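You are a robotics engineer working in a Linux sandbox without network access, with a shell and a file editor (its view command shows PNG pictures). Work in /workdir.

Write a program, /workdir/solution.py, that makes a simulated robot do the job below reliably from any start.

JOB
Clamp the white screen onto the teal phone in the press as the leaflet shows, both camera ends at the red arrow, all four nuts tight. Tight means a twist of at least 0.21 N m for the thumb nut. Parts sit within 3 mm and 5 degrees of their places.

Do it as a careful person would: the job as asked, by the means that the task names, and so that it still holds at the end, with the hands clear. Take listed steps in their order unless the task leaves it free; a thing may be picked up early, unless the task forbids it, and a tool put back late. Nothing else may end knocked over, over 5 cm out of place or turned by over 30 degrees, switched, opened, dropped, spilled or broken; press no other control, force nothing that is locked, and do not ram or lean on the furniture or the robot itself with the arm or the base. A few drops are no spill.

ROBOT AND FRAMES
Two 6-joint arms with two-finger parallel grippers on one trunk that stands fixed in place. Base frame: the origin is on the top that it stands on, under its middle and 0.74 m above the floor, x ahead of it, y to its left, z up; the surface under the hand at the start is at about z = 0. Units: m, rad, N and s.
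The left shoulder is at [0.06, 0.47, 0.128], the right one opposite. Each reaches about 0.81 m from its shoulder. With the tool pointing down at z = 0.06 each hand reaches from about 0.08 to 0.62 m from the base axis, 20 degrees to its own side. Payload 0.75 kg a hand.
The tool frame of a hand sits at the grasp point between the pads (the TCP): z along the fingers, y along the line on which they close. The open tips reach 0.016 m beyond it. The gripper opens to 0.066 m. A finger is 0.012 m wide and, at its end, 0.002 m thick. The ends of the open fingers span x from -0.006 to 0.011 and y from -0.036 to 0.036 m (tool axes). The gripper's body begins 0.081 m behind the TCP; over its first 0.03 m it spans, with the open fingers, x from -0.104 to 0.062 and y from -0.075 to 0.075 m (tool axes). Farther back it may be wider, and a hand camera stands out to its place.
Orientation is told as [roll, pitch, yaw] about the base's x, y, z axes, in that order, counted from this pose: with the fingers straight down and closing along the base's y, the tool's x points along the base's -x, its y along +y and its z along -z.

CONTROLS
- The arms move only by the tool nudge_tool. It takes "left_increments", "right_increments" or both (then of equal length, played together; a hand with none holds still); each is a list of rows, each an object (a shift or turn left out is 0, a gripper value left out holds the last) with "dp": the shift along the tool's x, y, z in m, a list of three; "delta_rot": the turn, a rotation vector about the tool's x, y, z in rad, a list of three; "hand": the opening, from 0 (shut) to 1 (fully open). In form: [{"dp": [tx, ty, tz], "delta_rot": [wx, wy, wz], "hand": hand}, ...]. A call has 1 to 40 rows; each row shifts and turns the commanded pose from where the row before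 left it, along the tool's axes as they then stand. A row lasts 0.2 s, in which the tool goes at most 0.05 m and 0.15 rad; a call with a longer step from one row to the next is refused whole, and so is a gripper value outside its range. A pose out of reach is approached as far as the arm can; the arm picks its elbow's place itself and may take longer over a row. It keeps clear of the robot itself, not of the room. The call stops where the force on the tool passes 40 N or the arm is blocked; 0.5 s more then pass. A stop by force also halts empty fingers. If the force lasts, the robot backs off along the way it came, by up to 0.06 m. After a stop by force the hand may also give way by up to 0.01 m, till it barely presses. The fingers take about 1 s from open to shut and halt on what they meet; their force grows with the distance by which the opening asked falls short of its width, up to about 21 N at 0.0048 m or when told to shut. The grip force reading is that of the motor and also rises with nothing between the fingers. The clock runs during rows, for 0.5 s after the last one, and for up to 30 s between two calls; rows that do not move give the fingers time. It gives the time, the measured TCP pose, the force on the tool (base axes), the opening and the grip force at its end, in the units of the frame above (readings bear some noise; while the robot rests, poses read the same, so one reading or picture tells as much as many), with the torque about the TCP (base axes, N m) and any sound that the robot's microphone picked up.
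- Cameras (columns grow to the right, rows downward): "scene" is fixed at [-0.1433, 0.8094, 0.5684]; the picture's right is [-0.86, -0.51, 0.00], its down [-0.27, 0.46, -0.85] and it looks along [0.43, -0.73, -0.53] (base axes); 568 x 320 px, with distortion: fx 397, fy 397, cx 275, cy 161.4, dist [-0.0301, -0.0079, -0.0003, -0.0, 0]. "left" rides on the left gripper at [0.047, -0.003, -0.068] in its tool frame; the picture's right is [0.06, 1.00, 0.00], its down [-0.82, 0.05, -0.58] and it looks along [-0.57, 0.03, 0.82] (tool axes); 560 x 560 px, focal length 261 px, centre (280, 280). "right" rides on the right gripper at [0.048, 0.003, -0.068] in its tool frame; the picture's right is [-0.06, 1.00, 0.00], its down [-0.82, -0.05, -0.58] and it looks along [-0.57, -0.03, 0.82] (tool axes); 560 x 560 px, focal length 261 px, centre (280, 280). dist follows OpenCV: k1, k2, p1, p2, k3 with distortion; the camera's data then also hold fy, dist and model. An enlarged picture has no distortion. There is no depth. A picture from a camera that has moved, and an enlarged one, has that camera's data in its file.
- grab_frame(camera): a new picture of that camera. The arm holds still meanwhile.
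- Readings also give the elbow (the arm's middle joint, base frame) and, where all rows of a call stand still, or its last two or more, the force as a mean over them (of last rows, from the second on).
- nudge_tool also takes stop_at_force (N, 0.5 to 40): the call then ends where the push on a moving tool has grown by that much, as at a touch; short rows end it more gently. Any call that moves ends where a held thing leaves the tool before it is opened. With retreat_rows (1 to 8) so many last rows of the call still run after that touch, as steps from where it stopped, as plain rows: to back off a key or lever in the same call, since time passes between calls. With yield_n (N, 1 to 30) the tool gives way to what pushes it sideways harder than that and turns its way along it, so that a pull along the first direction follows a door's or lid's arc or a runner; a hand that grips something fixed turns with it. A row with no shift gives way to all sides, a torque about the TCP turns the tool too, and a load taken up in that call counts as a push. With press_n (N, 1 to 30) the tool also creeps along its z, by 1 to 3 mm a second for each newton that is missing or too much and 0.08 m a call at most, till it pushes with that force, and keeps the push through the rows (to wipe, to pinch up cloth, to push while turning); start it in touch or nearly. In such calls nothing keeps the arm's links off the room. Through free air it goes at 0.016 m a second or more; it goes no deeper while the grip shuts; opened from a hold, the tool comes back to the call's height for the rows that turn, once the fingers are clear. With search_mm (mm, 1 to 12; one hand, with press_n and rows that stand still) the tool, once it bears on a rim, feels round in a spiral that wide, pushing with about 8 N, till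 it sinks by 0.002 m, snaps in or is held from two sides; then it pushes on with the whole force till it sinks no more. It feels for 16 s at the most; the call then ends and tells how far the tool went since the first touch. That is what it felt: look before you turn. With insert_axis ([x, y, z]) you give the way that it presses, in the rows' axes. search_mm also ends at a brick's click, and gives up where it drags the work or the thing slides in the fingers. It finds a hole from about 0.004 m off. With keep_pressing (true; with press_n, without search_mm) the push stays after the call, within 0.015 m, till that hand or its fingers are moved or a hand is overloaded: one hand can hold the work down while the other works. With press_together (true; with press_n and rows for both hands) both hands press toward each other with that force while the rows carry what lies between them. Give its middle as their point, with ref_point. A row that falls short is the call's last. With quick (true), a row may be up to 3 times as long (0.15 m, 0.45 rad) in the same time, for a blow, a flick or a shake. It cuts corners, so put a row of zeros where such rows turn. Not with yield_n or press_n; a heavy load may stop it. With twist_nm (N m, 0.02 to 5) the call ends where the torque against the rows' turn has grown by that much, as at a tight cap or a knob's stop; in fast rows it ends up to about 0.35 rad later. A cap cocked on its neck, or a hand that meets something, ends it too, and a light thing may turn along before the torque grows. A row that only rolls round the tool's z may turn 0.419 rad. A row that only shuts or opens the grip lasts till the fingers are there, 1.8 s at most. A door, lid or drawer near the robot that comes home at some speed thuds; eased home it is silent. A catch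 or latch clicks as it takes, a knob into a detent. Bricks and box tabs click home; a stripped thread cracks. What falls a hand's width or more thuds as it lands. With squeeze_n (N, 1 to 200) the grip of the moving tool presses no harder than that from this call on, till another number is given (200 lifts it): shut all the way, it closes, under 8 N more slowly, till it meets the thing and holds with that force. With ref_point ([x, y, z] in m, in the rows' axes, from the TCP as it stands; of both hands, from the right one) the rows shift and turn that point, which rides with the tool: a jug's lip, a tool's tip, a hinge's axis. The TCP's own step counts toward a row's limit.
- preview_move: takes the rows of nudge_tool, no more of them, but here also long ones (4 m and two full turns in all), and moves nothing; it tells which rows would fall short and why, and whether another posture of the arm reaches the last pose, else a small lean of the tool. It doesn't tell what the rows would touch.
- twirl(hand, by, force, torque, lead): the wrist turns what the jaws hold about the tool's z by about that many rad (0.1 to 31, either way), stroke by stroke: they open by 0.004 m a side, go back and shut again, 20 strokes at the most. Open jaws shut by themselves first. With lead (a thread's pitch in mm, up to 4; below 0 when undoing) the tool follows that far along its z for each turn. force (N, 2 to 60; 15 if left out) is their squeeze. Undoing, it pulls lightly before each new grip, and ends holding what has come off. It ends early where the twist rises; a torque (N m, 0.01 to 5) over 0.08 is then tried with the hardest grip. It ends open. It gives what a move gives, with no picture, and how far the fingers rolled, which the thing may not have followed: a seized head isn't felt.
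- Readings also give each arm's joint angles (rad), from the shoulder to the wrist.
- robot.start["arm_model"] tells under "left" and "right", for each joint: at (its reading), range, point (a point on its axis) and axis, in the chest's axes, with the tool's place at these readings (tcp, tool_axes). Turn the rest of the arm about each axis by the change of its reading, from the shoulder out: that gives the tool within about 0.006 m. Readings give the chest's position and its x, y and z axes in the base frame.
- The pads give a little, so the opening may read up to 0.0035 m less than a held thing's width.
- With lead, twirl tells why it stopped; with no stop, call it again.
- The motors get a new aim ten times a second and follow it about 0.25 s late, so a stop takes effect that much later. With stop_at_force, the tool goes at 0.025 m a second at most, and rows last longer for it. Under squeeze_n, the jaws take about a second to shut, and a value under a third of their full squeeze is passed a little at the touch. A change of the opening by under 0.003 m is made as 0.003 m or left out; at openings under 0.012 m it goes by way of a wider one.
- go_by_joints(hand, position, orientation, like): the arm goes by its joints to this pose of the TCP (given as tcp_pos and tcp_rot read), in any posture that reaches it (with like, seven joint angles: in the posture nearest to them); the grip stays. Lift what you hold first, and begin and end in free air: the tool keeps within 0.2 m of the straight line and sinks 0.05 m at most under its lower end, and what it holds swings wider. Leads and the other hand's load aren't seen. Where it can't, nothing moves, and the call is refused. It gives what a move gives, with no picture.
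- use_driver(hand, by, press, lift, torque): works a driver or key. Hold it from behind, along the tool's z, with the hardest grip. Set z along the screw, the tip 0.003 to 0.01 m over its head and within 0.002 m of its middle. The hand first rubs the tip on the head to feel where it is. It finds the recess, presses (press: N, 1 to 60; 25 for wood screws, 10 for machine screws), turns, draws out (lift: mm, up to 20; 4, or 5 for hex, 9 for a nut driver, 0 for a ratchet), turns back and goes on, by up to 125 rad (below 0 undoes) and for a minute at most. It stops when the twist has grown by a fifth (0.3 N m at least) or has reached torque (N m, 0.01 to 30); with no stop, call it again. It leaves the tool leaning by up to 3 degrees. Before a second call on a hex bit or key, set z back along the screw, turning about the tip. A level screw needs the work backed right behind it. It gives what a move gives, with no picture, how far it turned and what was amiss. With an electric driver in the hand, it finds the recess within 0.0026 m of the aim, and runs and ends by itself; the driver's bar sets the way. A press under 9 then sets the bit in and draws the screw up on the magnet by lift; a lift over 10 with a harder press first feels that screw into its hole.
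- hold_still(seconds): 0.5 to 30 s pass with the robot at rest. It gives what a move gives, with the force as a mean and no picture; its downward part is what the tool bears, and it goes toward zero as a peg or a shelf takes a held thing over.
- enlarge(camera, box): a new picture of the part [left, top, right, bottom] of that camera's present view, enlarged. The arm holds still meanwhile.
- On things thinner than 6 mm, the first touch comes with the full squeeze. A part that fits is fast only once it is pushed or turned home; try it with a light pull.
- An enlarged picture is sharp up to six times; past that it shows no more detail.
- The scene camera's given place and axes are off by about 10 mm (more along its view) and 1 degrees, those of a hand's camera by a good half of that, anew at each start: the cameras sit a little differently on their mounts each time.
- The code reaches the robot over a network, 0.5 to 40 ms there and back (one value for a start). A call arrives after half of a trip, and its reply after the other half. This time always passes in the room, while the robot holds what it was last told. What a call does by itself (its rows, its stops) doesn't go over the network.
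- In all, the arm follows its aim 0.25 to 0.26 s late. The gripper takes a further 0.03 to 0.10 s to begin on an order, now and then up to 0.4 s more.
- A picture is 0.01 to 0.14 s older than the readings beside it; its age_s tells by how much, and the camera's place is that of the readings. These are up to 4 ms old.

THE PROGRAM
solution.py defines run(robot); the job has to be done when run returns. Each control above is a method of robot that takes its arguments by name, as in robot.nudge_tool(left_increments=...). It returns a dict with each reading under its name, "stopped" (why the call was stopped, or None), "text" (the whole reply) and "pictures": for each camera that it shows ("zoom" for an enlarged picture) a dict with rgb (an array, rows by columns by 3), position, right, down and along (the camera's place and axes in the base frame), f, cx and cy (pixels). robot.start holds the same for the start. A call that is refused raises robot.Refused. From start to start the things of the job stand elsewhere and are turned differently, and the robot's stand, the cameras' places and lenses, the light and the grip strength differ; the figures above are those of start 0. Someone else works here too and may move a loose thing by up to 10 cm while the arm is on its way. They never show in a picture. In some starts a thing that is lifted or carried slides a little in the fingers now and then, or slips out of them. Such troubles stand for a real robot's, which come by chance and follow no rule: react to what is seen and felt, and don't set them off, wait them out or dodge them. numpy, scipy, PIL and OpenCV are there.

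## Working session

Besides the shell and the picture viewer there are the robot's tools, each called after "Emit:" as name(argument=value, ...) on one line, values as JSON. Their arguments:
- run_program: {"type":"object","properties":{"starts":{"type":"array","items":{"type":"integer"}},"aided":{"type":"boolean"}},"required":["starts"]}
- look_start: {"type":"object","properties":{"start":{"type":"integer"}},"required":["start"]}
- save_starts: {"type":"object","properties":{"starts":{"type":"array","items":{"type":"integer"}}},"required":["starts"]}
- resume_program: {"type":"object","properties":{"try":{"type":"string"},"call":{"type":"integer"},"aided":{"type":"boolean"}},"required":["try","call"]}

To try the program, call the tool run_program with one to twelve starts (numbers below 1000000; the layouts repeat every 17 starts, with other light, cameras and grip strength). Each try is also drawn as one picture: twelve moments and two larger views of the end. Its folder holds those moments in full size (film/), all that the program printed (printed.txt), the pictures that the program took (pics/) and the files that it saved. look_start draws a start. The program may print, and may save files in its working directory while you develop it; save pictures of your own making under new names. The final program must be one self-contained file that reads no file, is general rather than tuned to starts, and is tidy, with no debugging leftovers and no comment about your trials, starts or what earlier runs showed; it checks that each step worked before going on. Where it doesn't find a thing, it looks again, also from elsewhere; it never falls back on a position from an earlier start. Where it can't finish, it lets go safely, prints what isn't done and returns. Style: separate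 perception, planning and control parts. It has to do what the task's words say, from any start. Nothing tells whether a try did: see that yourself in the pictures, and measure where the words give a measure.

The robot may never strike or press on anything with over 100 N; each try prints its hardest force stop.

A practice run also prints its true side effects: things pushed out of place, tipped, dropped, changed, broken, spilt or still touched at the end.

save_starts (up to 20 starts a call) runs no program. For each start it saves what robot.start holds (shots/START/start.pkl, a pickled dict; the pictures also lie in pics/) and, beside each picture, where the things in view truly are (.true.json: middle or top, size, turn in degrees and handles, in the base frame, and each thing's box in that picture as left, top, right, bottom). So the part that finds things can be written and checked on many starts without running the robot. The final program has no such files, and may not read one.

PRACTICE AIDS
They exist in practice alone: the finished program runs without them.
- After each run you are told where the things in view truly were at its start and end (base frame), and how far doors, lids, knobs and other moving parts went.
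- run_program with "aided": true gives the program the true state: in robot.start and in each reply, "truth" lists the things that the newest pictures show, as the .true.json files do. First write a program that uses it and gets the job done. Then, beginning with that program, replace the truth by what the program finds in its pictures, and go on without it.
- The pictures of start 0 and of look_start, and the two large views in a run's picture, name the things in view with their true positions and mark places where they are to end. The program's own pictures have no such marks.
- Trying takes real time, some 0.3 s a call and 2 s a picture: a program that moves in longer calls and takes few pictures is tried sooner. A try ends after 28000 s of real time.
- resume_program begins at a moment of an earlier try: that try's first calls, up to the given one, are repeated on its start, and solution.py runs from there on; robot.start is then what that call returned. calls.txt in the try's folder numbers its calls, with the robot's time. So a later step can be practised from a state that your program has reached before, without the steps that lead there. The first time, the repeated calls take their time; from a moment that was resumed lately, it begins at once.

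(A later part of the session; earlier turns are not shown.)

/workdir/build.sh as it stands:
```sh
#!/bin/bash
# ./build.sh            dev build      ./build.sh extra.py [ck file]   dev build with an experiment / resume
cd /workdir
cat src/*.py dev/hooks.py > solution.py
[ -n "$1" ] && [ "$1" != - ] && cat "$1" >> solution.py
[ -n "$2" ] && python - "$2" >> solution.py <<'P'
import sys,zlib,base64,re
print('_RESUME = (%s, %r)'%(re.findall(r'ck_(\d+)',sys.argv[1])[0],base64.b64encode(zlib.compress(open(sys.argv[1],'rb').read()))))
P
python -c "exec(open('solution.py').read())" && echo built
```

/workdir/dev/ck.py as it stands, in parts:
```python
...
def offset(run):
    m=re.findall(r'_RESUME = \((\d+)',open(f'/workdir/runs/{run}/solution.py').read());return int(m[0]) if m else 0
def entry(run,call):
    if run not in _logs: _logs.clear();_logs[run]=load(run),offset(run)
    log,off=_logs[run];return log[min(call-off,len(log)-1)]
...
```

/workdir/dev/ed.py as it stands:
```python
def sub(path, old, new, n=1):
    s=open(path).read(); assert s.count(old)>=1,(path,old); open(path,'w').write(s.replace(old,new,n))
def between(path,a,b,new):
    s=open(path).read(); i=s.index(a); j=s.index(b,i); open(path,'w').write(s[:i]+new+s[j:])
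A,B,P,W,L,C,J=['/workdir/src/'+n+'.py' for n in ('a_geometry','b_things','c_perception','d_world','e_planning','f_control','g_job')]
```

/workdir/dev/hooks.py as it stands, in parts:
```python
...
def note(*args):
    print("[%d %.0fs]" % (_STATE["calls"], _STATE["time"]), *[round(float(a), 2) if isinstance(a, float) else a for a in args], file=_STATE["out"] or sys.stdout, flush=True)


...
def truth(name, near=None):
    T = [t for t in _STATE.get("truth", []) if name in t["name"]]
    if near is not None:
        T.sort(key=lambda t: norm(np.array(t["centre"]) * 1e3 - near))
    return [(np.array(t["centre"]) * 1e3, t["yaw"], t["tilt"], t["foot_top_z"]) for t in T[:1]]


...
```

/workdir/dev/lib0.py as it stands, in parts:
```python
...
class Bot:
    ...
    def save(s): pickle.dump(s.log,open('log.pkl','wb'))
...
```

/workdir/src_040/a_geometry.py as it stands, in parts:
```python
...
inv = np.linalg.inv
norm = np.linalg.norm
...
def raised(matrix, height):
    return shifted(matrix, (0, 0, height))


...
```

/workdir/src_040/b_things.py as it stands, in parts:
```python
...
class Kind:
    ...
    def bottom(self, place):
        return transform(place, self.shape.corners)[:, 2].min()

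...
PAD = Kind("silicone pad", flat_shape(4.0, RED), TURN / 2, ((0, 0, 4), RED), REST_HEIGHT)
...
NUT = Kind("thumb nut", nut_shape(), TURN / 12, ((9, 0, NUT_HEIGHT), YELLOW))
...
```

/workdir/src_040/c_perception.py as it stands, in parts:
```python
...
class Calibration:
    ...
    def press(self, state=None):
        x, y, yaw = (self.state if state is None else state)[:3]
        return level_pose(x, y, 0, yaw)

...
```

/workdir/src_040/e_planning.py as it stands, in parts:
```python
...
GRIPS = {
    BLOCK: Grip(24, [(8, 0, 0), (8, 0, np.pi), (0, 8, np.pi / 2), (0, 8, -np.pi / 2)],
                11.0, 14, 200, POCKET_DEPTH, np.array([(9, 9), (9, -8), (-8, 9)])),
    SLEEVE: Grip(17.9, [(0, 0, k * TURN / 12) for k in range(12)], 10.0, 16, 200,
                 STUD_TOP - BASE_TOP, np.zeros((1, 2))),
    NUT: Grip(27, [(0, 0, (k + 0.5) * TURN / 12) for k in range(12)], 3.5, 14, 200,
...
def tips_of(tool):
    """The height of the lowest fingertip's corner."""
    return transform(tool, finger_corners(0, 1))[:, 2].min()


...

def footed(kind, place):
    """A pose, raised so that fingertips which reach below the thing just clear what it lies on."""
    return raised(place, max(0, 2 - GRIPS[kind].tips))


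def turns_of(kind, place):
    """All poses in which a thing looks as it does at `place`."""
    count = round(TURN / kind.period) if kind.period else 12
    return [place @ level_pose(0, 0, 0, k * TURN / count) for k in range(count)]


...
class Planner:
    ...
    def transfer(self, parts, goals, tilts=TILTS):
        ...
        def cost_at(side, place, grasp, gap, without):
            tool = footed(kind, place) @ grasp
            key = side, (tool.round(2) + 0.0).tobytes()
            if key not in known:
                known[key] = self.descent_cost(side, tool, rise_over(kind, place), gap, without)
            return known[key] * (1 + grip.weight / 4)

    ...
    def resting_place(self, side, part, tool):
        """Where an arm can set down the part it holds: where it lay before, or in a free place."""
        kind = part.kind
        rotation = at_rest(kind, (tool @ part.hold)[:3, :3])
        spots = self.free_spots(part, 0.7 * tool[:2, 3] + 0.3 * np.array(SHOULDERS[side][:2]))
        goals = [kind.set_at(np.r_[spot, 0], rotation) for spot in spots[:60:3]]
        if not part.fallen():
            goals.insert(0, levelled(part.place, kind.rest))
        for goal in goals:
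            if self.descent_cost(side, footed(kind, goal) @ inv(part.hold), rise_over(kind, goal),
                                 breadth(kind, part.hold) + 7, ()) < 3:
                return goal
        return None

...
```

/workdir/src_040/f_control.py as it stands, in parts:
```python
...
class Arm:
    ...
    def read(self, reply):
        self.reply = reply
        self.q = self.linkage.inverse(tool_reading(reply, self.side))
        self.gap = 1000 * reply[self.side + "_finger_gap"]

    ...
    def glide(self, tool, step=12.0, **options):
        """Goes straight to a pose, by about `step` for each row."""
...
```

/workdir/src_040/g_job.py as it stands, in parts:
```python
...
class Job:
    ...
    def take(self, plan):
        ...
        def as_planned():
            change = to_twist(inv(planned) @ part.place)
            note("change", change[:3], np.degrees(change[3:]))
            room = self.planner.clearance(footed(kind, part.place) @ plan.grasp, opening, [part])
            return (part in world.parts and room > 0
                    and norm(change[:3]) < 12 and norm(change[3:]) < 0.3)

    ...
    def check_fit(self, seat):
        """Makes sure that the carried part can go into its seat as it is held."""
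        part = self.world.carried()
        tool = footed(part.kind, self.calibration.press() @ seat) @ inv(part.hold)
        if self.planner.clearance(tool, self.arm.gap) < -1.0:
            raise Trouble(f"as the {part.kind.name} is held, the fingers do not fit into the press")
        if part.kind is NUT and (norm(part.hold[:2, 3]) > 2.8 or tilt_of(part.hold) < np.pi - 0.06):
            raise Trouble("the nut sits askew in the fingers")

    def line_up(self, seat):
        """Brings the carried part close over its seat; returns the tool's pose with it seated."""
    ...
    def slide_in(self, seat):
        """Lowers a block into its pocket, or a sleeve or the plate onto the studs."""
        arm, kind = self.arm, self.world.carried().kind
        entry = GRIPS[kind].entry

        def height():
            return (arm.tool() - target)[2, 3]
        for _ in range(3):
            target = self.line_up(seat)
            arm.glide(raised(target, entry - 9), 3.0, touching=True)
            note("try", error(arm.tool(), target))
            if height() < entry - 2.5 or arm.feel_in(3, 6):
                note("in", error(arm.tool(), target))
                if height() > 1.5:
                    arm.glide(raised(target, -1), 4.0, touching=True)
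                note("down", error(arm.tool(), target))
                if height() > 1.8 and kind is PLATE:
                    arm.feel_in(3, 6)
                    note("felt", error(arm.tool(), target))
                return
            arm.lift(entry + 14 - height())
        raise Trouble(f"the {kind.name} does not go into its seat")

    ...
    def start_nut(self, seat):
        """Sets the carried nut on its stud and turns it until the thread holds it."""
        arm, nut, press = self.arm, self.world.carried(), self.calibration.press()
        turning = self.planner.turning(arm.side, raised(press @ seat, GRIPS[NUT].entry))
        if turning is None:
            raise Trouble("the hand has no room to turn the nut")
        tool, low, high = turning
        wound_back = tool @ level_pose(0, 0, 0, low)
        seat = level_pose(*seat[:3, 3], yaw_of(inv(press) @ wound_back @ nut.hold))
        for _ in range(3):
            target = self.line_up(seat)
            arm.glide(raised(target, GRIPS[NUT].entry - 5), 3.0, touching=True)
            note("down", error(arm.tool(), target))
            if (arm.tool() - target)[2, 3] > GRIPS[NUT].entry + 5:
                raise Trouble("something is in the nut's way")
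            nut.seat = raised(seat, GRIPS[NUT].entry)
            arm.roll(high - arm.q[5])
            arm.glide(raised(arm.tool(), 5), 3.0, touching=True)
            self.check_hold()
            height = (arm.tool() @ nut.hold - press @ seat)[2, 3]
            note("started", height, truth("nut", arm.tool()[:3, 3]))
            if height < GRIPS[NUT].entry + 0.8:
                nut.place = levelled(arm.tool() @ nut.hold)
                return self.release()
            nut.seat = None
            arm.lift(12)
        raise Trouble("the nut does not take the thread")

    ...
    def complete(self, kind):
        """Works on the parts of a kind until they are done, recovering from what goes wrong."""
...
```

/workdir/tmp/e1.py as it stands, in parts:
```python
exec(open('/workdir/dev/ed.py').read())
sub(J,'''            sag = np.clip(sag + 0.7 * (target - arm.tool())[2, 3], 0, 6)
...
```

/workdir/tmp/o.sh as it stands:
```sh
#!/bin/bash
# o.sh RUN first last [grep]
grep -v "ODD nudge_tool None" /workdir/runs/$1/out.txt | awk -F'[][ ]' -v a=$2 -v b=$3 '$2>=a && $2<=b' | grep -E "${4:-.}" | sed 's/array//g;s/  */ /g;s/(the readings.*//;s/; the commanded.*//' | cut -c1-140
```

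```bash
cd /workdir && cat > tmp/e2.py <<'E'
exec(open('/workdir/dev/ed.py').read())
between(L,'def footed(kind, place):','def turns_of','''def footed(kind, place, grasp):
    """The tool's pose on a thing, raised so that the fingertips clear what the thing lies on."""
    tool = place @ grasp
    return raised(tool, max(0, kind.bottom(place) + 2 - tips_of(tool)))


''')
sub(L,"tool = footed(kind, place) @ grasp","tool = footed(kind, place, grasp)")
sub(L,"footed(kind, goal) @ inv(part.hold), rise_over","footed(kind, goal, inv(part.hold)), rise_over")
sub(J,"footed(kind, part.place) @ plan.grasp, opening","footed(kind, part.place, plan.grasp), opening")
sub(J,"footed(part.kind, self.calibration.press() @ seat) @ inv(part.hold)","footed(part.kind, self.calibration.press() @ seat, inv(part.hold))")
sub(J,'''            height = (arm.tool() @ nut.hold - press @ seat)[2, 3]
            note("started", height, truth("nut", arm.tool()[:3, 3]))
            if height < GRIPS[NUT].entry + 0.8:
''','''            offset = (arm.tool() @ nut.hold - target @ hold)[:3, 3]
            note("started", offset, truth("nut", arm.tool()[:3, 3]))
            if offset[2] < GRIPS[NUT].entry + 0.3 and norm(offset[:2]) < 6:
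''')
sub(J,'''            target = self.line_up(seat)
            arm.glide(raised(target, GRIPS[NUT].entry - 5), 3.0, touching=True)''','''            target, hold = self.line_up(seat), nut.hold
            arm.glide(raised(target, GRIPS[NUT].entry - 5), 3.0, touching=True)''')
E
python tmp/e2.py; grep -n "def start_nut" -A32 src/g_job.py
```

```text
460:    def start_nut(self, seat):
461-        """Sets the carried nut on its stud and turns it until the thread holds it."""
462-        arm, nut, press = self.arm, self.world.carried(), self.calibration.press()
463-        turning = self.planner.turning(arm.side, raised(press @ seat, GRIPS[NUT].entry))
464-        if turning is None:
465-            raise Trouble("the hand has no room to turn the nut")
466-        tool, low, high = turning
467-        wound_back = tool @ level_pose(0, 0, 0, low)
468-        seat = level_pose(*seat[:3, 3], yaw_of(inv(press) @ wound_back @ nut.hold))
469-        for _ in range(3):
470-            target, hold = self.line_up(seat), nut.hold
471-            arm.glide(raised(target, GRIPS[NUT].entry - 5), 3.0, touching=True)
472-            note("down", error(arm.tool(), target))
473-            if (arm.tool() - target)[2, 3] > GRIPS[NUT].entry + 5:
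474-                raise Trouble("something is in the nut's way")
475-            nut.seat = raised(seat, GRIPS[NUT].entry)
476-            arm.roll(high - arm.q[5])
477-            arm.glide(raised(arm.tool(), 5), 3.0, touching=True)
478-            self.check_hold()
479-            offset = (arm.tool() @ nut.hold - target @ hold)[:3, 3]
480-            note("started", offset, truth("nut", arm.tool()[:3, 3]))
481-            if offset[2] < GRIPS[NUT].entry + 0.3 and norm(offset[:2]) < 6:
482-                nut.place = levelled(arm.tool() @ nut.hold)
483-                return self.release()
484-            nut.seat = None
485-            arm.lift(12)
486-        raise Trouble("the nut does not take the thread")
487-
488-    def straddle(self, nut, stroke):
489-        """Sets the open fingers round a nut on its stud, with room for a stroke if there is any.
490-
491-        A snug nut is taken with the middle of the pads, any other on the hand's axis. Returns
492-        the angle by which the hand can then turn.
```

```bash
cd /workdir && cat > tmp/e3.py <<'E'
exec(open('/workdir/dev/ed.py').read())
sub(J,"nut.hold - target @ hold)","nut.hold - press @ seat)")
sub(J,"target, hold = self.line_up(seat), nut.hold","target = self.line_up(seat)")
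E
python tmp/e3.py; python dev/final.py tmp/final_check.py; ./build.sh; cat dev/t2.py; cat tmp/res.sh; ls runs/040_start23/ck_* | tr '\n' ' '
```

```text
2797 lines; over 100: 0 ; over 105: 0
built


_DROPS = None
_plain_travel = Job.travel


def _travel(self, q, gap=None):
    part, arm = self.world.carried(), self.arm
    todo = [d for d in _DROPS if part and d[0] is part.kind and not part.fallen()]
    if not todo:
        return _plain_travel(self, q, gap)
    _DROPS.remove(todo[0])
    if todo[0][1] is None:
        return _plain_travel(self, q, gap)
    path = self.planner.route(arm.side, arm.q, q, arm.gap)
    arm.follow(path[:max(1, int(round(todo[0][1] * len(path))))])
    place = arm.tool() @ part.hold
    arm.set_gap(GRIPS[part.kind].width + 4)
    arm.hold = None
    arm.set_gap(GRIPS[part.kind].width + 8)
    arm.set_gap(0)
    note("INJECTED", part.kind.name, todo[0][1], place[:3, 3], "in press frame", (inv(self.calibration.press()) @ place)[:3, 3])
    raise Stopped("injected drop")


Job.travel = _travel


def _main(job):
    global _DROPS
    if _DROPS is None:
        rng = np.random.default_rng(int(abs(job.arms["left"].q.sum() * 1e6)) + int(job.lenses["left"]["rgb"].sum()))
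        kinds = [BLOCK, SLEEVE, NUT, (*FLATS, PLATE)[rng.integers(6)]]
        _DROPS = []
        for kind in kinds:
            if kind in SMALL:
                _DROPS += [(kind, None)] * int(rng.integers(4))
            _DROPS.append((kind, min(1.0, rng.uniform(0, 1.25))))
        note("DROPS", [(k.name, f) for k, f in _DROPS])
    job.work()
#!/bin/bash
# res.sh RUN ck call KIND
cd /workdir
(cat dev/t3.py; echo "_KIND = $4") > tmp/t3k.py
./build.sh tmp/t3k.py runs/$1/ck_$2.pkl && sed -i "s/^_RESUME = ($2,/_RESUME = ($3,/" solution.py && tail -c 300 solution.py | head -c 50; grep -o "^_RESUME = ([0-9]*" solution.py
runs/040_start23/ck_1038.pkl runs/040_start23/ck_1059.pkl runs/040_start23/ck_1187.pkl runs/040_start23/ck_123.pkl runs/040_start23/ck_125.pkl runs/040_start23/ck_154.pkl runs/040_start23/ck_156.pkl runs/040_start23/ck_191.pkl runs/040_start23/ck_193.pkl runs/040_start23/ck_222.pkl runs/040_start23/ck_274.pkl runs/040_start23/ck_330.pkl runs/040_start23/ck_332.pkl runs/040_start23/ck_366.pkl runs/040_start23/ck_368.pkl runs/040_start23/ck_399.pkl runs/040_start23/ck_401.pkl runs/040_start23/ck_431.pkl runs/040_start23/ck_433.pkl runs/040_start23/ck_465.pkl runs/040_start23/ck_467.pkl runs/040_start23/ck_495.pkl runs/040_start23/ck_497.pkl runs/040_start23/ck_531.pkl runs/040_start23/ck_533.pkl runs/040_start23/ck_564.pkl runs/040_start23/ck_566.pkl runs/040_start23/ck_597.pkl runs/040_start23/ck_600.pkl runs/040_start23/ck_63.pkl runs/040_start23/ck_641.pkl runs/040_start23/ck_665.pkl runs/040_start23/ck_775.pkl runs/040_start23/ck_884.pkl runs/040_start23/ck_905.pkl runs/040_start23/ck_91.pkl runs/040_start23/ck_93.pkl 
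```

```bash
cd /workdir && cat > tmp/x1.py <<'E'


def _main(job):
    job.complete(PAD)
E
./build.sh tmp/x1.py runs/040_start23/ck_222.pkl
```

```text
built
```

Emit:
resume_program(try="040_start23", call=222, aided=true)

```text
start 23: the program ran to its end; ended at 390 s after 55 calls; force stops 0; side effects: none; picture: runs/041_start23/film.png
truly, at the start (base frame, m): press base middle [0.365, -0.03, 0.028], turned -90.0 degrees; silicone pad middle [0.244, 0.199, 0.013], turned -79.0 degrees; teal phone body middle [0.217, 0.347, 0.014], turned -79.0 degrees; screen bezel middle [0.331, 0.216, 0.012], turned -79.0 degrees; white touch screen middle [0.303, 0.363, 0.012], turned -79.0 degrees; yellow cushion middle [0.417, 0.232, 0.014], turned -79.0 degrees; corner block middle [0.369, -0.178, 0.012], turned -174.0 degrees; spacer sleeve middle [0.231, -0.034, 0.011], turned -8.0 degrees; corner block middle [0.397, -0.31, 0.012], turned 63.0 degrees; spacer sleeve middle [0.217, -0.261, 0.011], turned -137.0 degrees; corner block middle [0.269, -0.276, 0.012], turned -28.0 degrees; spacer sleeve middle [0.109, -0.189, 0.011], turned -20.0 degrees; corner block middle [0.415, -0.382, 0.012], turned -171.0 degrees; spacer sleeve middle [0.149, -0.119, 0.011], turned 13.0 degrees; pressure plate middle [0.589, -0.363, 0.02], turned 163.0 degrees; thumb nut middle [0.467, -0.201, 0.008], turned 62.0 degrees
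truly, at the end (base frame, m): press base middle [0.365, -0.03, 0.028], turned -90.0 degrees; silicone pad middle [0.366, -0.03, 0.02], turned -90.0 degrees; teal phone body middle [0.217, 0.347, 0.014], turned -79.0 degrees; screen bezel middle [0.331, 0.216, 0.012], turned -79.0 degrees; white touch screen middle [0.303, 0.363, 0.012], turned -79.0 degrees; yellow cushion middle [0.417, 0.232, 0.014], turned -79.0 degrees; corner block middle [0.34, -0.088, 0.024], turned 180.0 degrees; spacer sleeve middle [0.231, -0.034, 0.011], turned -8.0 degrees; corner block middle [0.34, 0.029, 0.024], turned 90.0 degrees; spacer sleeve middle [0.217, -0.261, 0.011], turned -137.0 degrees; corner block middle [0.391, 0.028, 0.024], turned 0.0 degrees; spacer sleeve middle [0.109, -0.189, 0.011], turned -20.0 degrees; corner block middle [0.391, -0.088, 0.024], turned -90.0 degrees; spacer sleeve middle [0.149, -0.119, 0.011], turned 13.0 degrees; pressure plate middle [0.589, -0.363, 0.02], turned 163.0 degrees; thumb nut middle [0.467, -0.201, 0.008], turned 62.0 degrees
Trying again: the silicone pad is not in its seat.
```

```bash
cd /workdir && rm -rf src_042 && cp -r src src_042 && ./build.sh dev/t2.py
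```

```text
built
```

Emit:
run_program(starts=[35,36,37,38,40,42], aided=true)

```text
start 35: the program ran to its end; ended at 743 s after 409 calls; force stops 0; side effects: none; picture: runs/042_start35/film.png
truly, at the start (base frame, m): press base middle [0.295, -0.046, 0.028], turned 107.0 degrees; silicone pad middle [0.222, 0.226, 0.013], turned -97.0 degrees; teal phone body middle [0.24, 0.375, 0.014], turned -97.0 degrees; screen bezel middle [0.309, 0.215, 0.012], turned -97.0 degrees; white touch screen middle [0.328, 0.364, 0.012], turned -97.0 degrees; yellow cushion middle [0.396, 0.204, 0.014], turned -97.0 degrees; corner block middle [0.524, -0.48, 0.012], turned -55.0 degrees; spacer sleeve middle [0.181, -0.388, 0.011], turned 82.0 degrees; corner block middle [0.134, -0.023, 0.012], turned -109.0 degrees; spacer sleeve middle [0.434, -0.097, 0.011], turned -72.0 degrees; corner block middle [0.374, -0.345, 0.012], turned -140.0 degrees; spacer sleeve middle [0.113, -0.135, 0.011], turned 120.0 degrees; corner block middle [0.377, -0.444, 0.012], turned -166.0 degrees; spacer sleeve middle [0.085, -0.089, 0.011], turned -34.0 degrees; pressure plate middle [0.47, -0.29, 0.02], turned -90.0 degrees; thumb nut middle [0.299, -0.238, 0.008], turned -53.0 degrees
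truly, at the end (base frame, m): press base middle [0.295, -0.046, 0.028], turned 107.0 degrees; silicone pad middle [0.288, 0.063, 0.035], turned -87.0 degrees; teal phone body middle [0.24, 0.375, 0.014], turned -97.0 degrees; screen bezel middle [0.309, 0.215, 0.012], turned -97.0 degrees; white touch screen middle [0.328, 0.364, 0.012], turned -97.0 degrees; yellow cushion middle [0.396, 0.204, 0.014], turned -97.0 degrees; spacer sleeve middle [0.181, -0.388, 0.011], turned 82.0 degrees; corner block middle [0.254, 0.002, 0.024], turned 107.0 degrees; spacer sleeve middle [0.434, -0.097, 0.011], turned -72.0 degrees; corner block middle [0.288, -0.109, 0.024], turned -163.0 degrees; spacer sleeve middle [0.113, -0.135, 0.011], turned 120.0 degrees; corner block middle [0.337, -0.094, 0.024], turned -73.0 degrees; spacer sleeve middle [0.085, -0.089, 0.011], turned -34.0 degrees; pressure plate middle [0.47, -0.29, 0.02], turned -90.0 degrees; thumb nut middle [0.299, -0.238, 0.008], turned -53.0 degrees; thumb nut middle [0.372, -0.198, 0.008], turned -140.0 degrees
Trying again: injected drop.
Trying again: injected drop.
Trying again: no arm can bring a silicone pad to its seat.
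Trying again: no arm can bring a silicone pad to its seat.
Trying again: no arm can bring a silicone pad to its seat.
Trying again: no arm can bring a silicone pad to its seat.
Trying again: no arm can bring a silicone pad to its seat.
Trying again: no arm can bring a silicone pad to its seat.
<run_path>.Trouble: no arm can bring a silicone pad to its seat

start 36: the program ran to its end; ended at 2487 s after 1799 calls; force stops 1, the hardest at 43 N; side effects: none; picture: runs/042_start36/film.png
truly, at the start (base frame, m): press base middle [0.365, -0.02, 0.028], turned -90.0 degrees; silicone pad middle [0.211, 0.207, 0.013], turned -93.0 degrees; teal phone body middle [0.218, 0.357, 0.014], turned -93.0 degrees; screen bezel middle [0.299, 0.203, 0.012], turned -93.0 degrees; white touch screen middle [0.306, 0.353, 0.012], turned -93.0 degrees; yellow cushion middle [0.387, 0.199, 0.014], turned -93.0 degrees; corner block middle [0.477, -0.011, 0.012], turned -9.0 degrees; corner block middle [0.232, -0.017, 0.012], turned -152.0 degrees; spacer sleeve middle [0.242, 0.057, 0.011], turned 7.0 degrees; corner block middle [0.165, -0.067, 0.012], turned -104.0 degrees; spacer sleeve middle [0.265, -0.396, 0.011], turned 160.0 degrees; corner block middle [0.196, -0.197, 0.012], turned 12.0 degrees; spacer sleeve middle [0.393, -0.452, 0.011], turned -56.0 degrees; pressure plate middle [0.454, -0.275, 0.02], turned -87.0 degrees; thumb nut middle [0.24, -0.07, 0.008], turned -76.0 degrees; thumb nut middle [0.288, -0.263, 0.008], turned 139.0 degrees
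truly, at the end (base frame, m): press base middle [0.365, -0.02, 0.028], turned -90.0 degrees; pressure plate middle [0.364, -0.021, 0.059], turned -90.0 degrees; thumb nut middle [0.319, -0.106, 0.057], turned -3.0 degrees; thumb nut middle [0.319, 0.066, 0.057], turned -17.0 degrees; thumb nut middle [0.411, -0.106, 0.057], turned 173.0 degrees; thumb nut middle [0.411, 0.066, 0.057], turned -102.0 degrees; phone parts rest middle [0.298, 0.278, 0.006], turned -93.0 degrees
Trying again: injected drop.
Trying again: injected drop.
Trying again: no arm can bring a bezel to its seat.
Trying again: no arm can bring a bezel to its seat.
Trying again: the bezel is not as it should be in the fingers.
Trying again: stopped in row 3 (right hand): the force on the tool passed its limit at 43 N (the readings are from after the stop); the commanded pose is now the measured one.
Trying again: injected drop.
Trying again: stopped in row 8 (right hand): the held thing left the tool; the commanded pose is now the measured one.
Trying again: stopped in row 6 (left hand): the held thing left the tool; the commanded pose is now the measured one.
Trying again: injected drop.
Trying again: stopped in row 5 (left hand): the held thing left the tool; the commanded pose is now the measured one.

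start 37: the program ran to its end; ended at 1069 s after 847 calls; force stops 0; side effects: none; picture: runs/042_start37/film.png
truly, at the start (base frame, m): press base middle [0.302, -0.053, 0.028], turned 134.0 degrees; silicone pad middle [0.252, 0.213, 0.013], turned -100.0 degrees; teal phone body middle [0.277, 0.361, 0.014], turned -100.0 degrees; screen bezel middle [0.339, 0.199, 0.012], turned -100.0 degrees; white touch screen middle [0.364, 0.347, 0.012], turned -100.0 degrees; yellow cushion middle [0.426, 0.184, 0.014], turned -100.0 degrees; corner block middle [0.1, -0.259, 0.012], turned -119.0 degrees; spacer sleeve middle [0.385, -0.303, 0.011], turned -112.0 degrees; corner block middle [0.426, -0.312, 0.012], turned 1.0 degrees; spacer sleeve middle [0.3, -0.282, 0.011], turned 57.0 degrees; corner block middle [0.41, -0.368, 0.012], turned -121.0 degrees; spacer sleeve middle [0.482, 0.057, 0.011], turned -82.0 degrees; corner block middle [0.249, -0.325, 0.012], turned -172.0 degrees; spacer sleeve middle [0.042, -0.219, 0.011], turned -114.0 degrees; pressure plate middle [0.566, -0.399, 0.02], turned 125.0 degrees; thumb nut middle [0.33, -0.206, 0.008], turned 7.0 degrees
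truly, at the end (base frame, m): press base middle [0.302, -0.053, 0.028], turned 134.0 degrees; silicone pad middle [0.226, -0.196, 0.002], turned -46.0 degrees; teal phone body middle [0.226, -0.196, 0.007], turned 134.0 degrees; screen bezel middle [0.338, 0.029, 0.013], turned -55.0 degrees; white touch screen middle [0.364, 0.347, 0.012], turned -100.0 degrees; yellow cushion middle [0.426, 0.184, 0.014], turned -100.0 degrees; corner block middle [0.361, -0.077, 0.024], turned -46.0 degrees; spacer sleeve middle [0.385, -0.303, 0.011], turned -112.0 degrees; corner block middle [0.279, 0.007, 0.024], turned 44.0 degrees; spacer sleeve middle [0.293, -0.283, 0.011], turned 57.0 degrees; corner block middle [0.243, -0.029, 0.024], turned 134.0 degrees; spacer sleeve middle [0.482, 0.057, 0.011], turned -82.0 degrees; corner block middle [0.325, -0.112, 0.024], turned -136.0 degrees; spacer sleeve middle [0.042, -0.219, 0.011], turned -114.0 degrees; pressure plate middle [0.566, -0.399, 0.02], turned 125.0 degrees; thumb nut middle [0.33, -0.205, 0.008], turned 8.0 degrees
Trying again: injected drop.
Trying again: injected drop.
Trying again: no arm can bring a bezel to its seat.
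Trying again: no arm can bring a bezel to its seat.
Trying again: no arm can bring a bezel to its seat.
Trying again: the bezel is not in its seat.
Trying again: the bezel is not in its seat.
Trying again: the bezel is not as it should be in the fingers.
<run_path>.Trouble: the work does not get on

start 38: the program ran to its end; ended at 5883 s after 5581 calls; force stops 0; side effects: none; picture: runs/042_start38/film.png
truly, at the start (base frame, m): press base middle [0.392, -0.068, 0.028], turned -90.0 degrees; silicone pad middle [0.246, 0.187, 0.013], turned -72.0 degrees; teal phone body middle [0.199, 0.329, 0.014], turned -72.0 degrees; screen bezel middle [0.33, 0.214, 0.012], turned -72.0 degrees; white touch screen middle [0.282, 0.357, 0.012], turned -72.0 degrees; yellow cushion middle [0.413, 0.242, 0.014], turned -72.0 degrees; corner block middle [0.324, -0.223, 0.012], turned -76.0 degrees; spacer sleeve middle [0.255, -0.037, 0.011], turned 167.0 degrees; corner block middle [0.274, -0.14, 0.012], turned 147.0 degrees; spacer sleeve middle [0.274, 0.053, 0.011], turned -44.0 degrees; corner block middle [0.367, -0.315, 0.012], turned -164.0 degrees; corner block middle [0.273, -0.206, 0.012], turned -7.0 degrees; spacer sleeve middle [0.38, -0.248, 0.011], turned -65.0 degrees; pressure plate middle [0.47, -0.29, 0.02], turned -90.0 degrees; thumb nut middle [0.283, -0.091, 0.008], turned 99.0 degrees; thumb nut middle [0.221, -0.227, 0.008], turned -109.0 degrees
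truly, at the end (base frame, m): press base middle [0.383, -0.027, 0.028], turned -83.0 degrees; pressure plate middle [0.384, -0.026, 0.059], turned -83.0 degrees; thumb nut middle [0.326, 0.053, 0.057], turned -179.0 degrees; thumb nut middle [0.418, 0.064, 0.057], turned -66.0 degrees; thumb nut middle [0.439, -0.107, 0.057], turned 5.0 degrees; thumb nut middle [0.348, -0.118, 0.057], turned -137.0 degrees; phone parts rest middle [0.302, 0.284, 0.006], turned -72.0 degrees
Trying again: injected drop.
Trying again: injected drop.
Trying again: injected drop.
Trying again: injected drop.
Trying again: the nut does not get tight.
Trying again: the nut does not get tight.
Trying again: the nut does not get tight.
Trying again: the nut does not get tight.

start 40: the program ran to its end; ended at 449 s after 290 calls; force stops 0; side effects: none; picture: runs/042_start40/film.png
truly, at the start (base frame, m): press base middle [0.365, -0.03, 0.028], turned -90.0 degrees; silicone pad middle [0.244, 0.199, 0.013], turned -79.0 degrees; teal phone body middle [0.217, 0.347, 0.014], turned -79.0 degrees; screen bezel middle [0.331, 0.216, 0.012], turned -79.0 degrees; white touch screen middle [0.303, 0.363, 0.012], turned -79.0 degrees; yellow cushion middle [0.417, 0.232, 0.014], turned -79.0 degrees; corner block middle [0.369, -0.178, 0.012], turned -174.0 degrees; spacer sleeve middle [0.231, -0.034, 0.011], turned -8.0 degrees; corner block middle [0.397, -0.31, 0.012], turned 63.0 degrees; spacer sleeve middle [0.217, -0.261, 0.011], turned -137.0 degrees; corner block middle [0.269, -0.276, 0.012], turned -28.0 degrees; spacer sleeve middle [0.109, -0.189, 0.011], turned -20.0 degrees; corner block middle [0.415, -0.382, 0.012], turned -171.0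 degrees; spacer sleeve middle [0.149, -0.119, 0.011], turned 13.0 degrees; pressure plate middle [0.589, -0.363, 0.02], turned 163.0 degrees; thumb nut middle [0.467, -0.201, 0.008], turned 62.0 degrees
truly, at the end (base frame, m): press base middle [0.365, -0.03, 0.028], turned -90.0 degrees; silicone pad middle [0.351, 0.044, 0.038], turned -76.0 degrees; teal phone body middle [0.217, 0.347, 0.014], turned -79.0 degrees; screen bezel middle [0.331, 0.216, 0.012], turned -79.0 degrees; white touch screen middle [0.303, 0.363, 0.012], turned -79.0 degrees; yellow cushion middle [0.417, 0.232, 0.014], turned -79.0 degrees; corner block middle [0.34, -0.088, 0.024], turned -180.0 degrees; spacer sleeve middle [0.231, -0.034, 0.011], turned -8.0 degrees; corner block middle [0.339, 0.028, 0.024], turned 90.0 degrees; spacer sleeve middle [0.217, -0.261, 0.011], turned -137.0 degrees; corner block middle [0.39, 0.029, 0.024], turned 0.0 degrees; spacer sleeve middle [0.109, -0.189, 0.011], turned -20.0 degrees; corner block middle [0.391, -0.088, 0.024], turned -90.0 degrees; spacer sleeve middle [0.149, -0.119, 0.011], turned 13.0 degrees; pressure plate middle [0.589, -0.363, 0.02], turned 163.0 degrees; thumb nut middle [0.467, -0.201, 0.008], turned 62.0 degrees
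Trying again: injected drop.
Trying again: injected drop.
Trying again: no arm can bring a silicone pad to its seat.
Trying again: no arm can bring a silicone pad to its seat.
Trying again: no arm can bring a silicone pad to its seat.
Trying again: no arm can bring a silicone pad to its seat.
Trying again: no arm can bring a silicone pad to its seat.
Trying again: no arm can bring a silicone pad to its seat.
<run_path>.Trouble: no arm can bring a silicone pad to its seat

start 42: the program ran to its end; ended at 1616 s after 1157 calls; force stops 0; side effects: none; picture: runs/042_start42/film.png
truly, at the start (base frame, m): press base middle [0.339, 0.08, 0.028], turned -96.0 degrees; silicone pad middle [0.278, 0.292, 0.013], turned -83.0 degrees; teal phone body middle [0.26, 0.441, 0.014], turned -83.0 degrees; screen bezel middle [0.365, 0.303, 0.012], turned -83.0 degrees; white touch screen middle [0.347, 0.452, 0.012], turned -83.0 degrees; yellow cushion middle [0.452, 0.313, 0.014], turned -83.0 degrees; corner block middle [0.337, -0.116, 0.012], turned 29.0 degrees; spacer sleeve middle [0.502, -0.029, 0.011], turned 82.0 degrees; corner block middle [0.208, -0.283, 0.012], turned -66.0 degrees; spacer sleeve middle [0.461, -0.02, 0.011], turned 125.0 degrees; corner block middle [0.159, 0.128, 0.012], turned -164.0 degrees; spacer sleeve middle [0.122, 0.076, 0.011], turned 74.0 degrees; corner block middle [0.191, 0.012, 0.012], turned -45.0 degrees; spacer sleeve middle [0.456, -0.346, 0.011], turned 85.0 degrees; pressure plate middle [0.461, -0.181, 0.02], turned -87.0 degrees; thumb nut middle [0.235, -0.072, 0.008], turned 6.0 degrees
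truly, at the end (base frame, m): press base middle [0.337, 0.079, 0.028], turned -97.0 degrees; pressure plate middle [0.337, 0.079, 0.059], turned -98.0 degrees; thumb nut middle [0.372, -0.012, 0.057], turned 0.0 degrees; thumb nut middle [0.414, 0.01, 0.008], turned 151.0 degrees; thumb nut middle [0.28, 0.0, 0.057], turned 149.0 degrees; thumb nut middle [0.303, 0.171, 0.057], turned 68.0 degrees; press leaflet middle [0.639, 0.083, 0.133], turned -90.0 degrees; phone parts rest middle [0.352, 0.377, 0.006], turned -83.0 degrees
Trying again: injected drop.
Trying again: injected drop.
Trying again: injected drop.
Trying again: injected drop.
Trying again: the nut sits askew in the fingers.
Trying again: no arm can bring a thumb nut to its seat.
Trying again: no arm can bring a thumb nut to its seat.
Trying again: no arm can bring a thumb nut to its seat.
Trying again: no arm can bring a thumb nut to its seat.
Trying again: no arm can bring a thumb nut to its seat.
Trying again: no arm can bring a thumb nut to its seat.
Trying again: no arm can bring a thumb nut to its seat.
<run_path>.Trouble: no arm can bring a thumb nut to its seat
```

```bash
cd /workdir; diff -rq src src_042; for r in 35 40; do echo == $r; grep -n "INJECTED\|DROPS" runs/042_start$r/out.txt | cut -c1-200; done; bash tmp/o.sh 042_start35 290 409 | head -60; echo; bash tmp/o.sh 042_start40 200 290 | head -40
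```

```text
== 35
1:[0 0s] DROPS [('corner block', None), ('corner block', None), ('corner block', None), ('corner block', 0.8858092106088417), ('sleeve', None), ('sleeve', 0.26662125126929614), ('thumb nut', None), ('
76:[192 315s] INJECTED corner block 0.89 [239.92  -6.89  72.17] in press frame [53.01 38.43 72.17]
149:[328 627s] INJECTED silicone pad 0.58 [281.42  64.42  88.85] in press frame [109.23 -22.11  88.85]
== 40
1:[0 0s] DROPS [('corner block', None), ('corner block', 1.0), ('sleeve', None), ('sleeve', None), ('sleeve', None), ('sleeve', 0.6787890382189334), ('thumb nut', None), ('thumb nut', None), ('thumb n
34:[126 228s] INJECTED corner block 1.0 [337.55 -86.33  70.27] in press frame [ 57.88 -25.53  70.27]
88:[220 360s] INJECTED silicone pad 0.61 [333.66  42.07  85.1 ] in press frame [-70.79 -28.97  85.1 ]
[290 579s] take corner block at [400.4 60.11 -0.57] err [-0.09 0.19 -1.04 0.15 -0.07 -0.42]
[294 583s] hold [-0.05 0.02 -1.26 -0.13 0.36 0.62] gap 22.9 
[295 589s] arrived [-0.15 0.5 -1.29 0.32 -0.44 -0.31] bend 0.91
[297 589s] hold [ 0.09 0.1 -0.19 -0.25 -0.07 -0.04] gap 22.9 
[299 590s] press [-0.05 -0.15 0.04 -0.05 0.08 0.01]
[302 593s] press [-0.12 -0.08 0.1 -0.14 0.05 -0.01]
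[304 594s] hold [ 0.06 0.02 -0.07 -0.06 -0. 0.03] gap 22.9 
[304 594s] ready [ 0.78 0.48 16.56 0.22 0.06 -0.01] [-7.14 0.13 24.15]
[305 595s] above [ 0.63 -0.11 10.46 0.1 0.03 0.06]
[306 597s] try [-0.03 0.61 2.07 0.1 -0.02 0.45]
[306 597s] in [-0.03 0.61 2.07 0.1 -0.02 0.45]
[307 598s] down [-0.13 1.11 0.09 0.14 -0.11 0.14]
[310 602s] checkpoint
[312 602s] RESULT corner block sup 0.95 col 1.00 seen 0.91 [-0.2 0.34 1.35 -0.5 0.59 -0.56]
[312 602s] checkpoint
[312 602s] PLAN silicone pad left cost 1.87 tilt 12 seat [292.13 -46.51]
[315 609s] change [ 5.39 -1.8 0. ] [0. 0. 0.86]
[318 612s] change [ 5.4 -1.46 0.84] [-0. -0. 0.77]
[320 615s] take silicone pad at [218.4 229.13 11.84] err [-0.03 -0.18 1.43 -0.38 -0.27 -0.07]
[324 619s] hold [-4.31 -0.09 1.51 -0.89 0.23 0.27] gap 57.3 SLID
[328 627s] INJECTED silicone pad 0.58 [281.42 64.42 88.85] in press frame [109.23 -22.11 88.85]
[328 627s] TROUBLE injected drop
[335 634s] search silicone pad [281.55 67.08]
[335 634s] suspect silicone pad [297.35 66.08 0. ]
[337 637s] DOUBT silicone pad sup 0.49 col 0.90 seen 0.54
[337 637s] FOUND sup 0.68 col 1.00 seen 0.82 (([290.11, 61.9 , -12.57]), ([-0.32, -0. , 0.95]))
[337 637s] TROUBLE no arm can bring a silicone pad to its seat
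[343 644s] check press [ 0.23 -0.43 0. 0. 0. -0.03] [(([295., -46., 28.]), 107.0, 0, [0.0, 0.056])]
[346 648s] search silicone pad [290.14 61.27]
[346 648s] suspect silicone pad [297.35 66.08 0. ]
[348 650s] DOUBT silicone pad sup 0.47 col 0.85 seen 0.50
[348 650s] FOUND sup 0.65 col 1.00 seen 0.75 (([289.34, 64.12, -22.7 ]), ([-0.32, -0.2 , 0.92]))
[348 650s] TROUBLE no arm can bring a silicone pad to its seat
[354 656s] search silicone pad [289.81 63.51]
[354 656s] suspect silicone pad [297.35 66.08 0. ]
[356 659s] DOUBT silicone pad sup 0.42 col 0.90 seen 0.50
[356 659s] FOUND sup 0.64 col 1.00 seen 0.75 (([289.05, 63.84, -22.36]), ([-0.32, -0.21, 0.92]))
[356 659s] TROUBLE no arm can bring a silicone pad to its seat
[362 666s] check press [-0.02 0.18 0. 0. 0. -0.07] [(([295., -46., 28.]), 107.0, 0, [0.0, 0.056])]
[366 677s] search silicone pad [275.11 -2.46]
[366 677s] NEW silicone pad [290.17 70.26 11. ]
[368 679s] DOUBT silicone pad sup 0.44 col 0.85 seen 0.51
[368 679s] FOUND sup 0.52 col 0.94 seen 0.94 (([288.09, 75.08, -6.13]), ([-0.25, -0.41, 0.88]))
[368 679s] suspect silicone pad [297.35 88.1 0. ]
[370 680s] DOUBT silicone pad None
[370 680s] FOUND sup 0.56 col 0.91 seen 0.96 (([288.61, 83.44, -1.26]), ([-0.3 , -0.07, 0.95]))
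[370 680s] suspect silicone pad [293.68 73.42 14. ]
[372 681s] DOUBT silicone pad None
[372 681s] FOUND sup 0.59 col 0.94 seen 0.96 (([289.63, 64.14, 4.66]), ([-0.3 , -0.08, 0.95]))
[372 681s] suspect silicone pad [290.01 66.08 28. ]
[374 682s] DOUBT silicone pad None
[374 682s] FOUND sup 0.63 col 0.97 seen 0.95 (([289.85, 62.95, -0.51]), ([-0.3 , -0.19, 0.93]))
[374 682s] PLAN silicone pad left cost 2.95 tilt 12 seat [292.34 -46.76]
[378 702s] NEW sleeve [296.64 293.02 0. ]
[380 703s] DOUBT sleeve None
[380 703s] FOUND None None
[382 706s] DOUBT silicone pad sup 0.62 col 1.00 seen 0.88
[382 706s] FOUND sup 0.66 col 1.00 seen 0.96 (([284.73, 63.16, -5.29]), ([-0.32, -0.49, 0.81]))
[382 706s] change [-0.76 3.55 4.96] [-19.42 0.88 0.51]
[382 706s] TROUBLE no arm can bring a silicone pad to its seat

[201 321s] checkpoint
[203 322s] RESULT corner block sup 0.90 col 0.97 seen 0.92 [-0.02 -0.01 0.56 0.22 -0.32 0.27]
[203 322s] checkpoint
[203 322s] PLAN silicone pad left cost 2.24 tilt 18 seat [362.89 -28.62]
[207 337s] change [0.76 0.78 0. ] [0. 0. 0.12]
[210 340s] DOUBT silicone pad sup 0.73 col 1.00 seen 1.00
[210 340s] FOUND sup 0.77 col 1.00 seen 1.00 (([241.54, 199.85, 9.4 ]), ([ 0. , -0.01, 1. ]))
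[210 340s] change [-0.02 1.04 -1.3 ] [ 0. -0. 0.06]
[212 343s] take silicone pad at [241.54 199.85 9.7 ] err [-0.4 -0.63 -0.43 0.15 0.07 -0.04]
[216 348s] hold [-0.65 0.01 -1.14 -0.06 -0.22 0.29] gap 57.5 
[220 360s] INJECTED silicone pad 0.61 [333.66 42.07 85.1 ] in press frame [-70.79 -28.97 85.1 ]
[220 360s] TROUBLE injected drop
[227 367s] search silicone pad [333.42 46.28]
[227 367s] suspect silicone pad [356.09 77.09 0. ]
[229 370s] DOUBT silicone pad None
[229 370s] FOUND sup 0.87 col 1.00 seen 0.34 (([352.99, 49.26, -24.78]), ([-0.1 , 0.32, 0.94]))
[229 370s] TROUBLE no arm can bring a silicone pad to its seat
[235 377s] check press [ 0.48 -0.37 0. 0. 0. -0.07] [(([365., -30., 28.]), -90.0, 0, [0.0, 0.056])]
[238 380s] search silicone pad [352.41 48.92]
[238 380s] suspect silicone pad [341.4 77.09 0. ]
[240 383s] DOUBT silicone pad None
[240 383s] FOUND sup 0.94 col 1.00 seen 0.39 (([350.67, 47.98, -19.25]), ([-0.09, 0.42, 0.9 ]))
[240 383s] TROUBLE no arm can bring a silicone pad to its seat
[246 389s] search silicone pad [349.89 47.6 ]
[246 389s] suspect silicone pad [345.07 77.09 0. ]
[248 391s] DOUBT silicone pad None
[248 391s] FOUND sup 0.83 col 1.00 seen 0.34 (([348.79, 50.08, -26.9 ]), ([-0.2 , 0.15, 0.97]))
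[248 391s] TROUBLE no arm can bring a silicone pad to its seat
[254 398s] check press [-0.21 0.28 0. 0. 0. 0.02] [(([365., -30., 28.]), -90.0, 0, [0.0, 0.056])]
[258 409s] search silicone pad [350.33 -6.39]
[258 409s] suspect silicone pad [337.73 88.1 0. ]
[260 411s] DOUBT silicone pad None
[260 411s] FOUND None None
[260 411s] suspect silicone pad [337.73 77.09 14. ]
[262 412s] DOUBT silicone pad None
[262 412s] FOUND sup 0.69 col 1.00 seen 0.41 (([352.67, 49.09, -3.2 ]), ([-0.08, 0.5 , 0.86]))
[262 412s] TROUBLE no arm can bring a silicone pad to its seat
[269 426s] search silicone pad [351.73 48.72]
[269 426s] suspect silicone pad [348.75 77.09 0. ]
[271 429s] DOUBT silicone pad None
```

```bash
cd /workdir && python - <<'E'
from PIL import Image
import glob
ims=[]
for r in (35,40,37,42):
    fs=sorted(glob.glob(f'runs/042_start{r}/film/*'))
    print(r,[f.split('/')[-1] for f in fs][-4:])
E
```

```text
35 ['08_358s.png', '09_483s.png', '10_621s.png', '11_743s.png']
40 ['08_260s.png', '09_308s.png', '10_394s.png', '11_449s.png']
37 ['08_626s.png', '09_864s.png', '10_958s.png', '11_1069s.png']
42 ['08_970s.png', '09_1134s.png', '10_1398s.png', '11_1616s.png']
```

```bash
cd /workdir && python tmp/v.py 042_start35 4 380 335 337 366 380 && cp tmp/a.png tmp/b1.png && python tmp/v.py 042_start40 4 380 227 229 258 269 && cp tmp/a.png tmp/b2.png && python - <<'E'
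from PIL import Image
a=[Image.open(f'/workdir/tmp/b{k}.png') for k in (1,2)]
im=Image.new('RGB',(a[0].width,a[0].height*2));im.paste(a[0],(0,0));im.paste(a[1],(0,a[0].height));im.save('/workdir/tmp/a.png')
E
cat > tmp/q4.py <<'E'
exec(open('/workdir/dev/ck.py').read())
for run,c,name in (('042_start35',337,'silicone'),('042_start40',229,'silicone')):
    for t in entry(run,c)[2]['truth']:
        if name in t['name']: print(t)
E
python tmp/q4.py; grep -n "def flat_shape" -A45 src/b_things.py
```

```text
{'name': 'silicone pad', 'centre': [0.288, 0.063, 0.035], 'size': [0.124, 0.058, 0.004], 'yaw': -87.0, 'tilt': 42, 'foot_top_z': [-0.002, 0.073]}
{'name': 'silicone pad', 'centre': [0.351, 0.044, 0.038], 'size': [0.124, 0.058, 0.004], 'yaw': -76.0, 'tilt': 40, 'foot_top_z': [0.017, 0.06]}
243:def flat_shape(thickness, colour=None):
244-    shape = Shape()
245-    shape.border(-62, 62, -29, 29, thickness, 7.3, (24, 14))
246-    shape.border(-62, 62, -29, 29, 0, 7.3, (12, 7))
247-    shape.prism(rounded_rectangle(62, 29, 7.3), 0, thickness)
248-    if colour is not None:
249-        shape.paint(colour, grid(np.linspace(-57, 57, 9), (-25, -9, 9, 25)), thickness)
250-    return shape
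251-
252-
253-def phone_shape():
254-    top = 6.5
255-    shape = flat_shape(top)
256-    shape.border(-23.5, 44.7, -22.6, 11.5, top, 3, (14, 8))
257-    shape.line((-52.3, -20, top), (-52.3, 20, top), 8)
258-    shape.line((-28, 22.7, top), (44, 22.7, top), 12)
259-    shape.paint(BLACK, grid(np.linspace(-19, 40, 6), (-18, -6, 7)), top)
260-    shape.paint(TEAL, grid((-44, -37, -30), (-17, -6, 6, 17)), top)
261-    shape.paint(YELLOW, grid((53,), (-11, -6, 0, 5, 10)), top)
262-    return shape
263-
264-
265-def bezel_shape():
266-    top = 2.0
267-    shape = Shape()
268-    for z in (0, top):
269-        shape.border(-62, 62, -29, 29, z, 7.3, (20, 12))
270-        shape.border(-59, 59, -26, 26, z, 5, (20, 12))
271-    shape.fade_edges()
272-    for strip in ((-58, 58, 26, 29), (-58, 58, -29, -26), (59, 62, -25, 25),
273-                  (-62, -59, -25, 25)):
274-        shape.prism(rectangle(*strip), 0, top)
275-    shape.paint(BLACK, grid(np.linspace(-52, 52, 10), (-27.5, 27.5)), top)
276-    shape.paint(BLACK, grid((-60.5, 60.5), np.linspace(-19, 19, 6)), top)
277-    return shape
278-
279-
280-def screen_shape():
281-    top = 3.0
282-    shape = flat_shape(top)
283-    shape.border(-48, 52, -26, 26, top, 2, (18, 12))
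284-    shape.paint(BLACK, grid(np.linspace(-26, 46, 4), (-16, 16)), top)
285-    shape.paint(LIGHT, grid((57,), np.linspace(-20, 20, 7)), top)
286-    shape.paint(LIGHT, grid((-50.5, -59), (-20, -10, 10, 20)), top)
287-    shape.paint(RED, grid((-44, -38), (15, 22)), top)
288-    return shape
```

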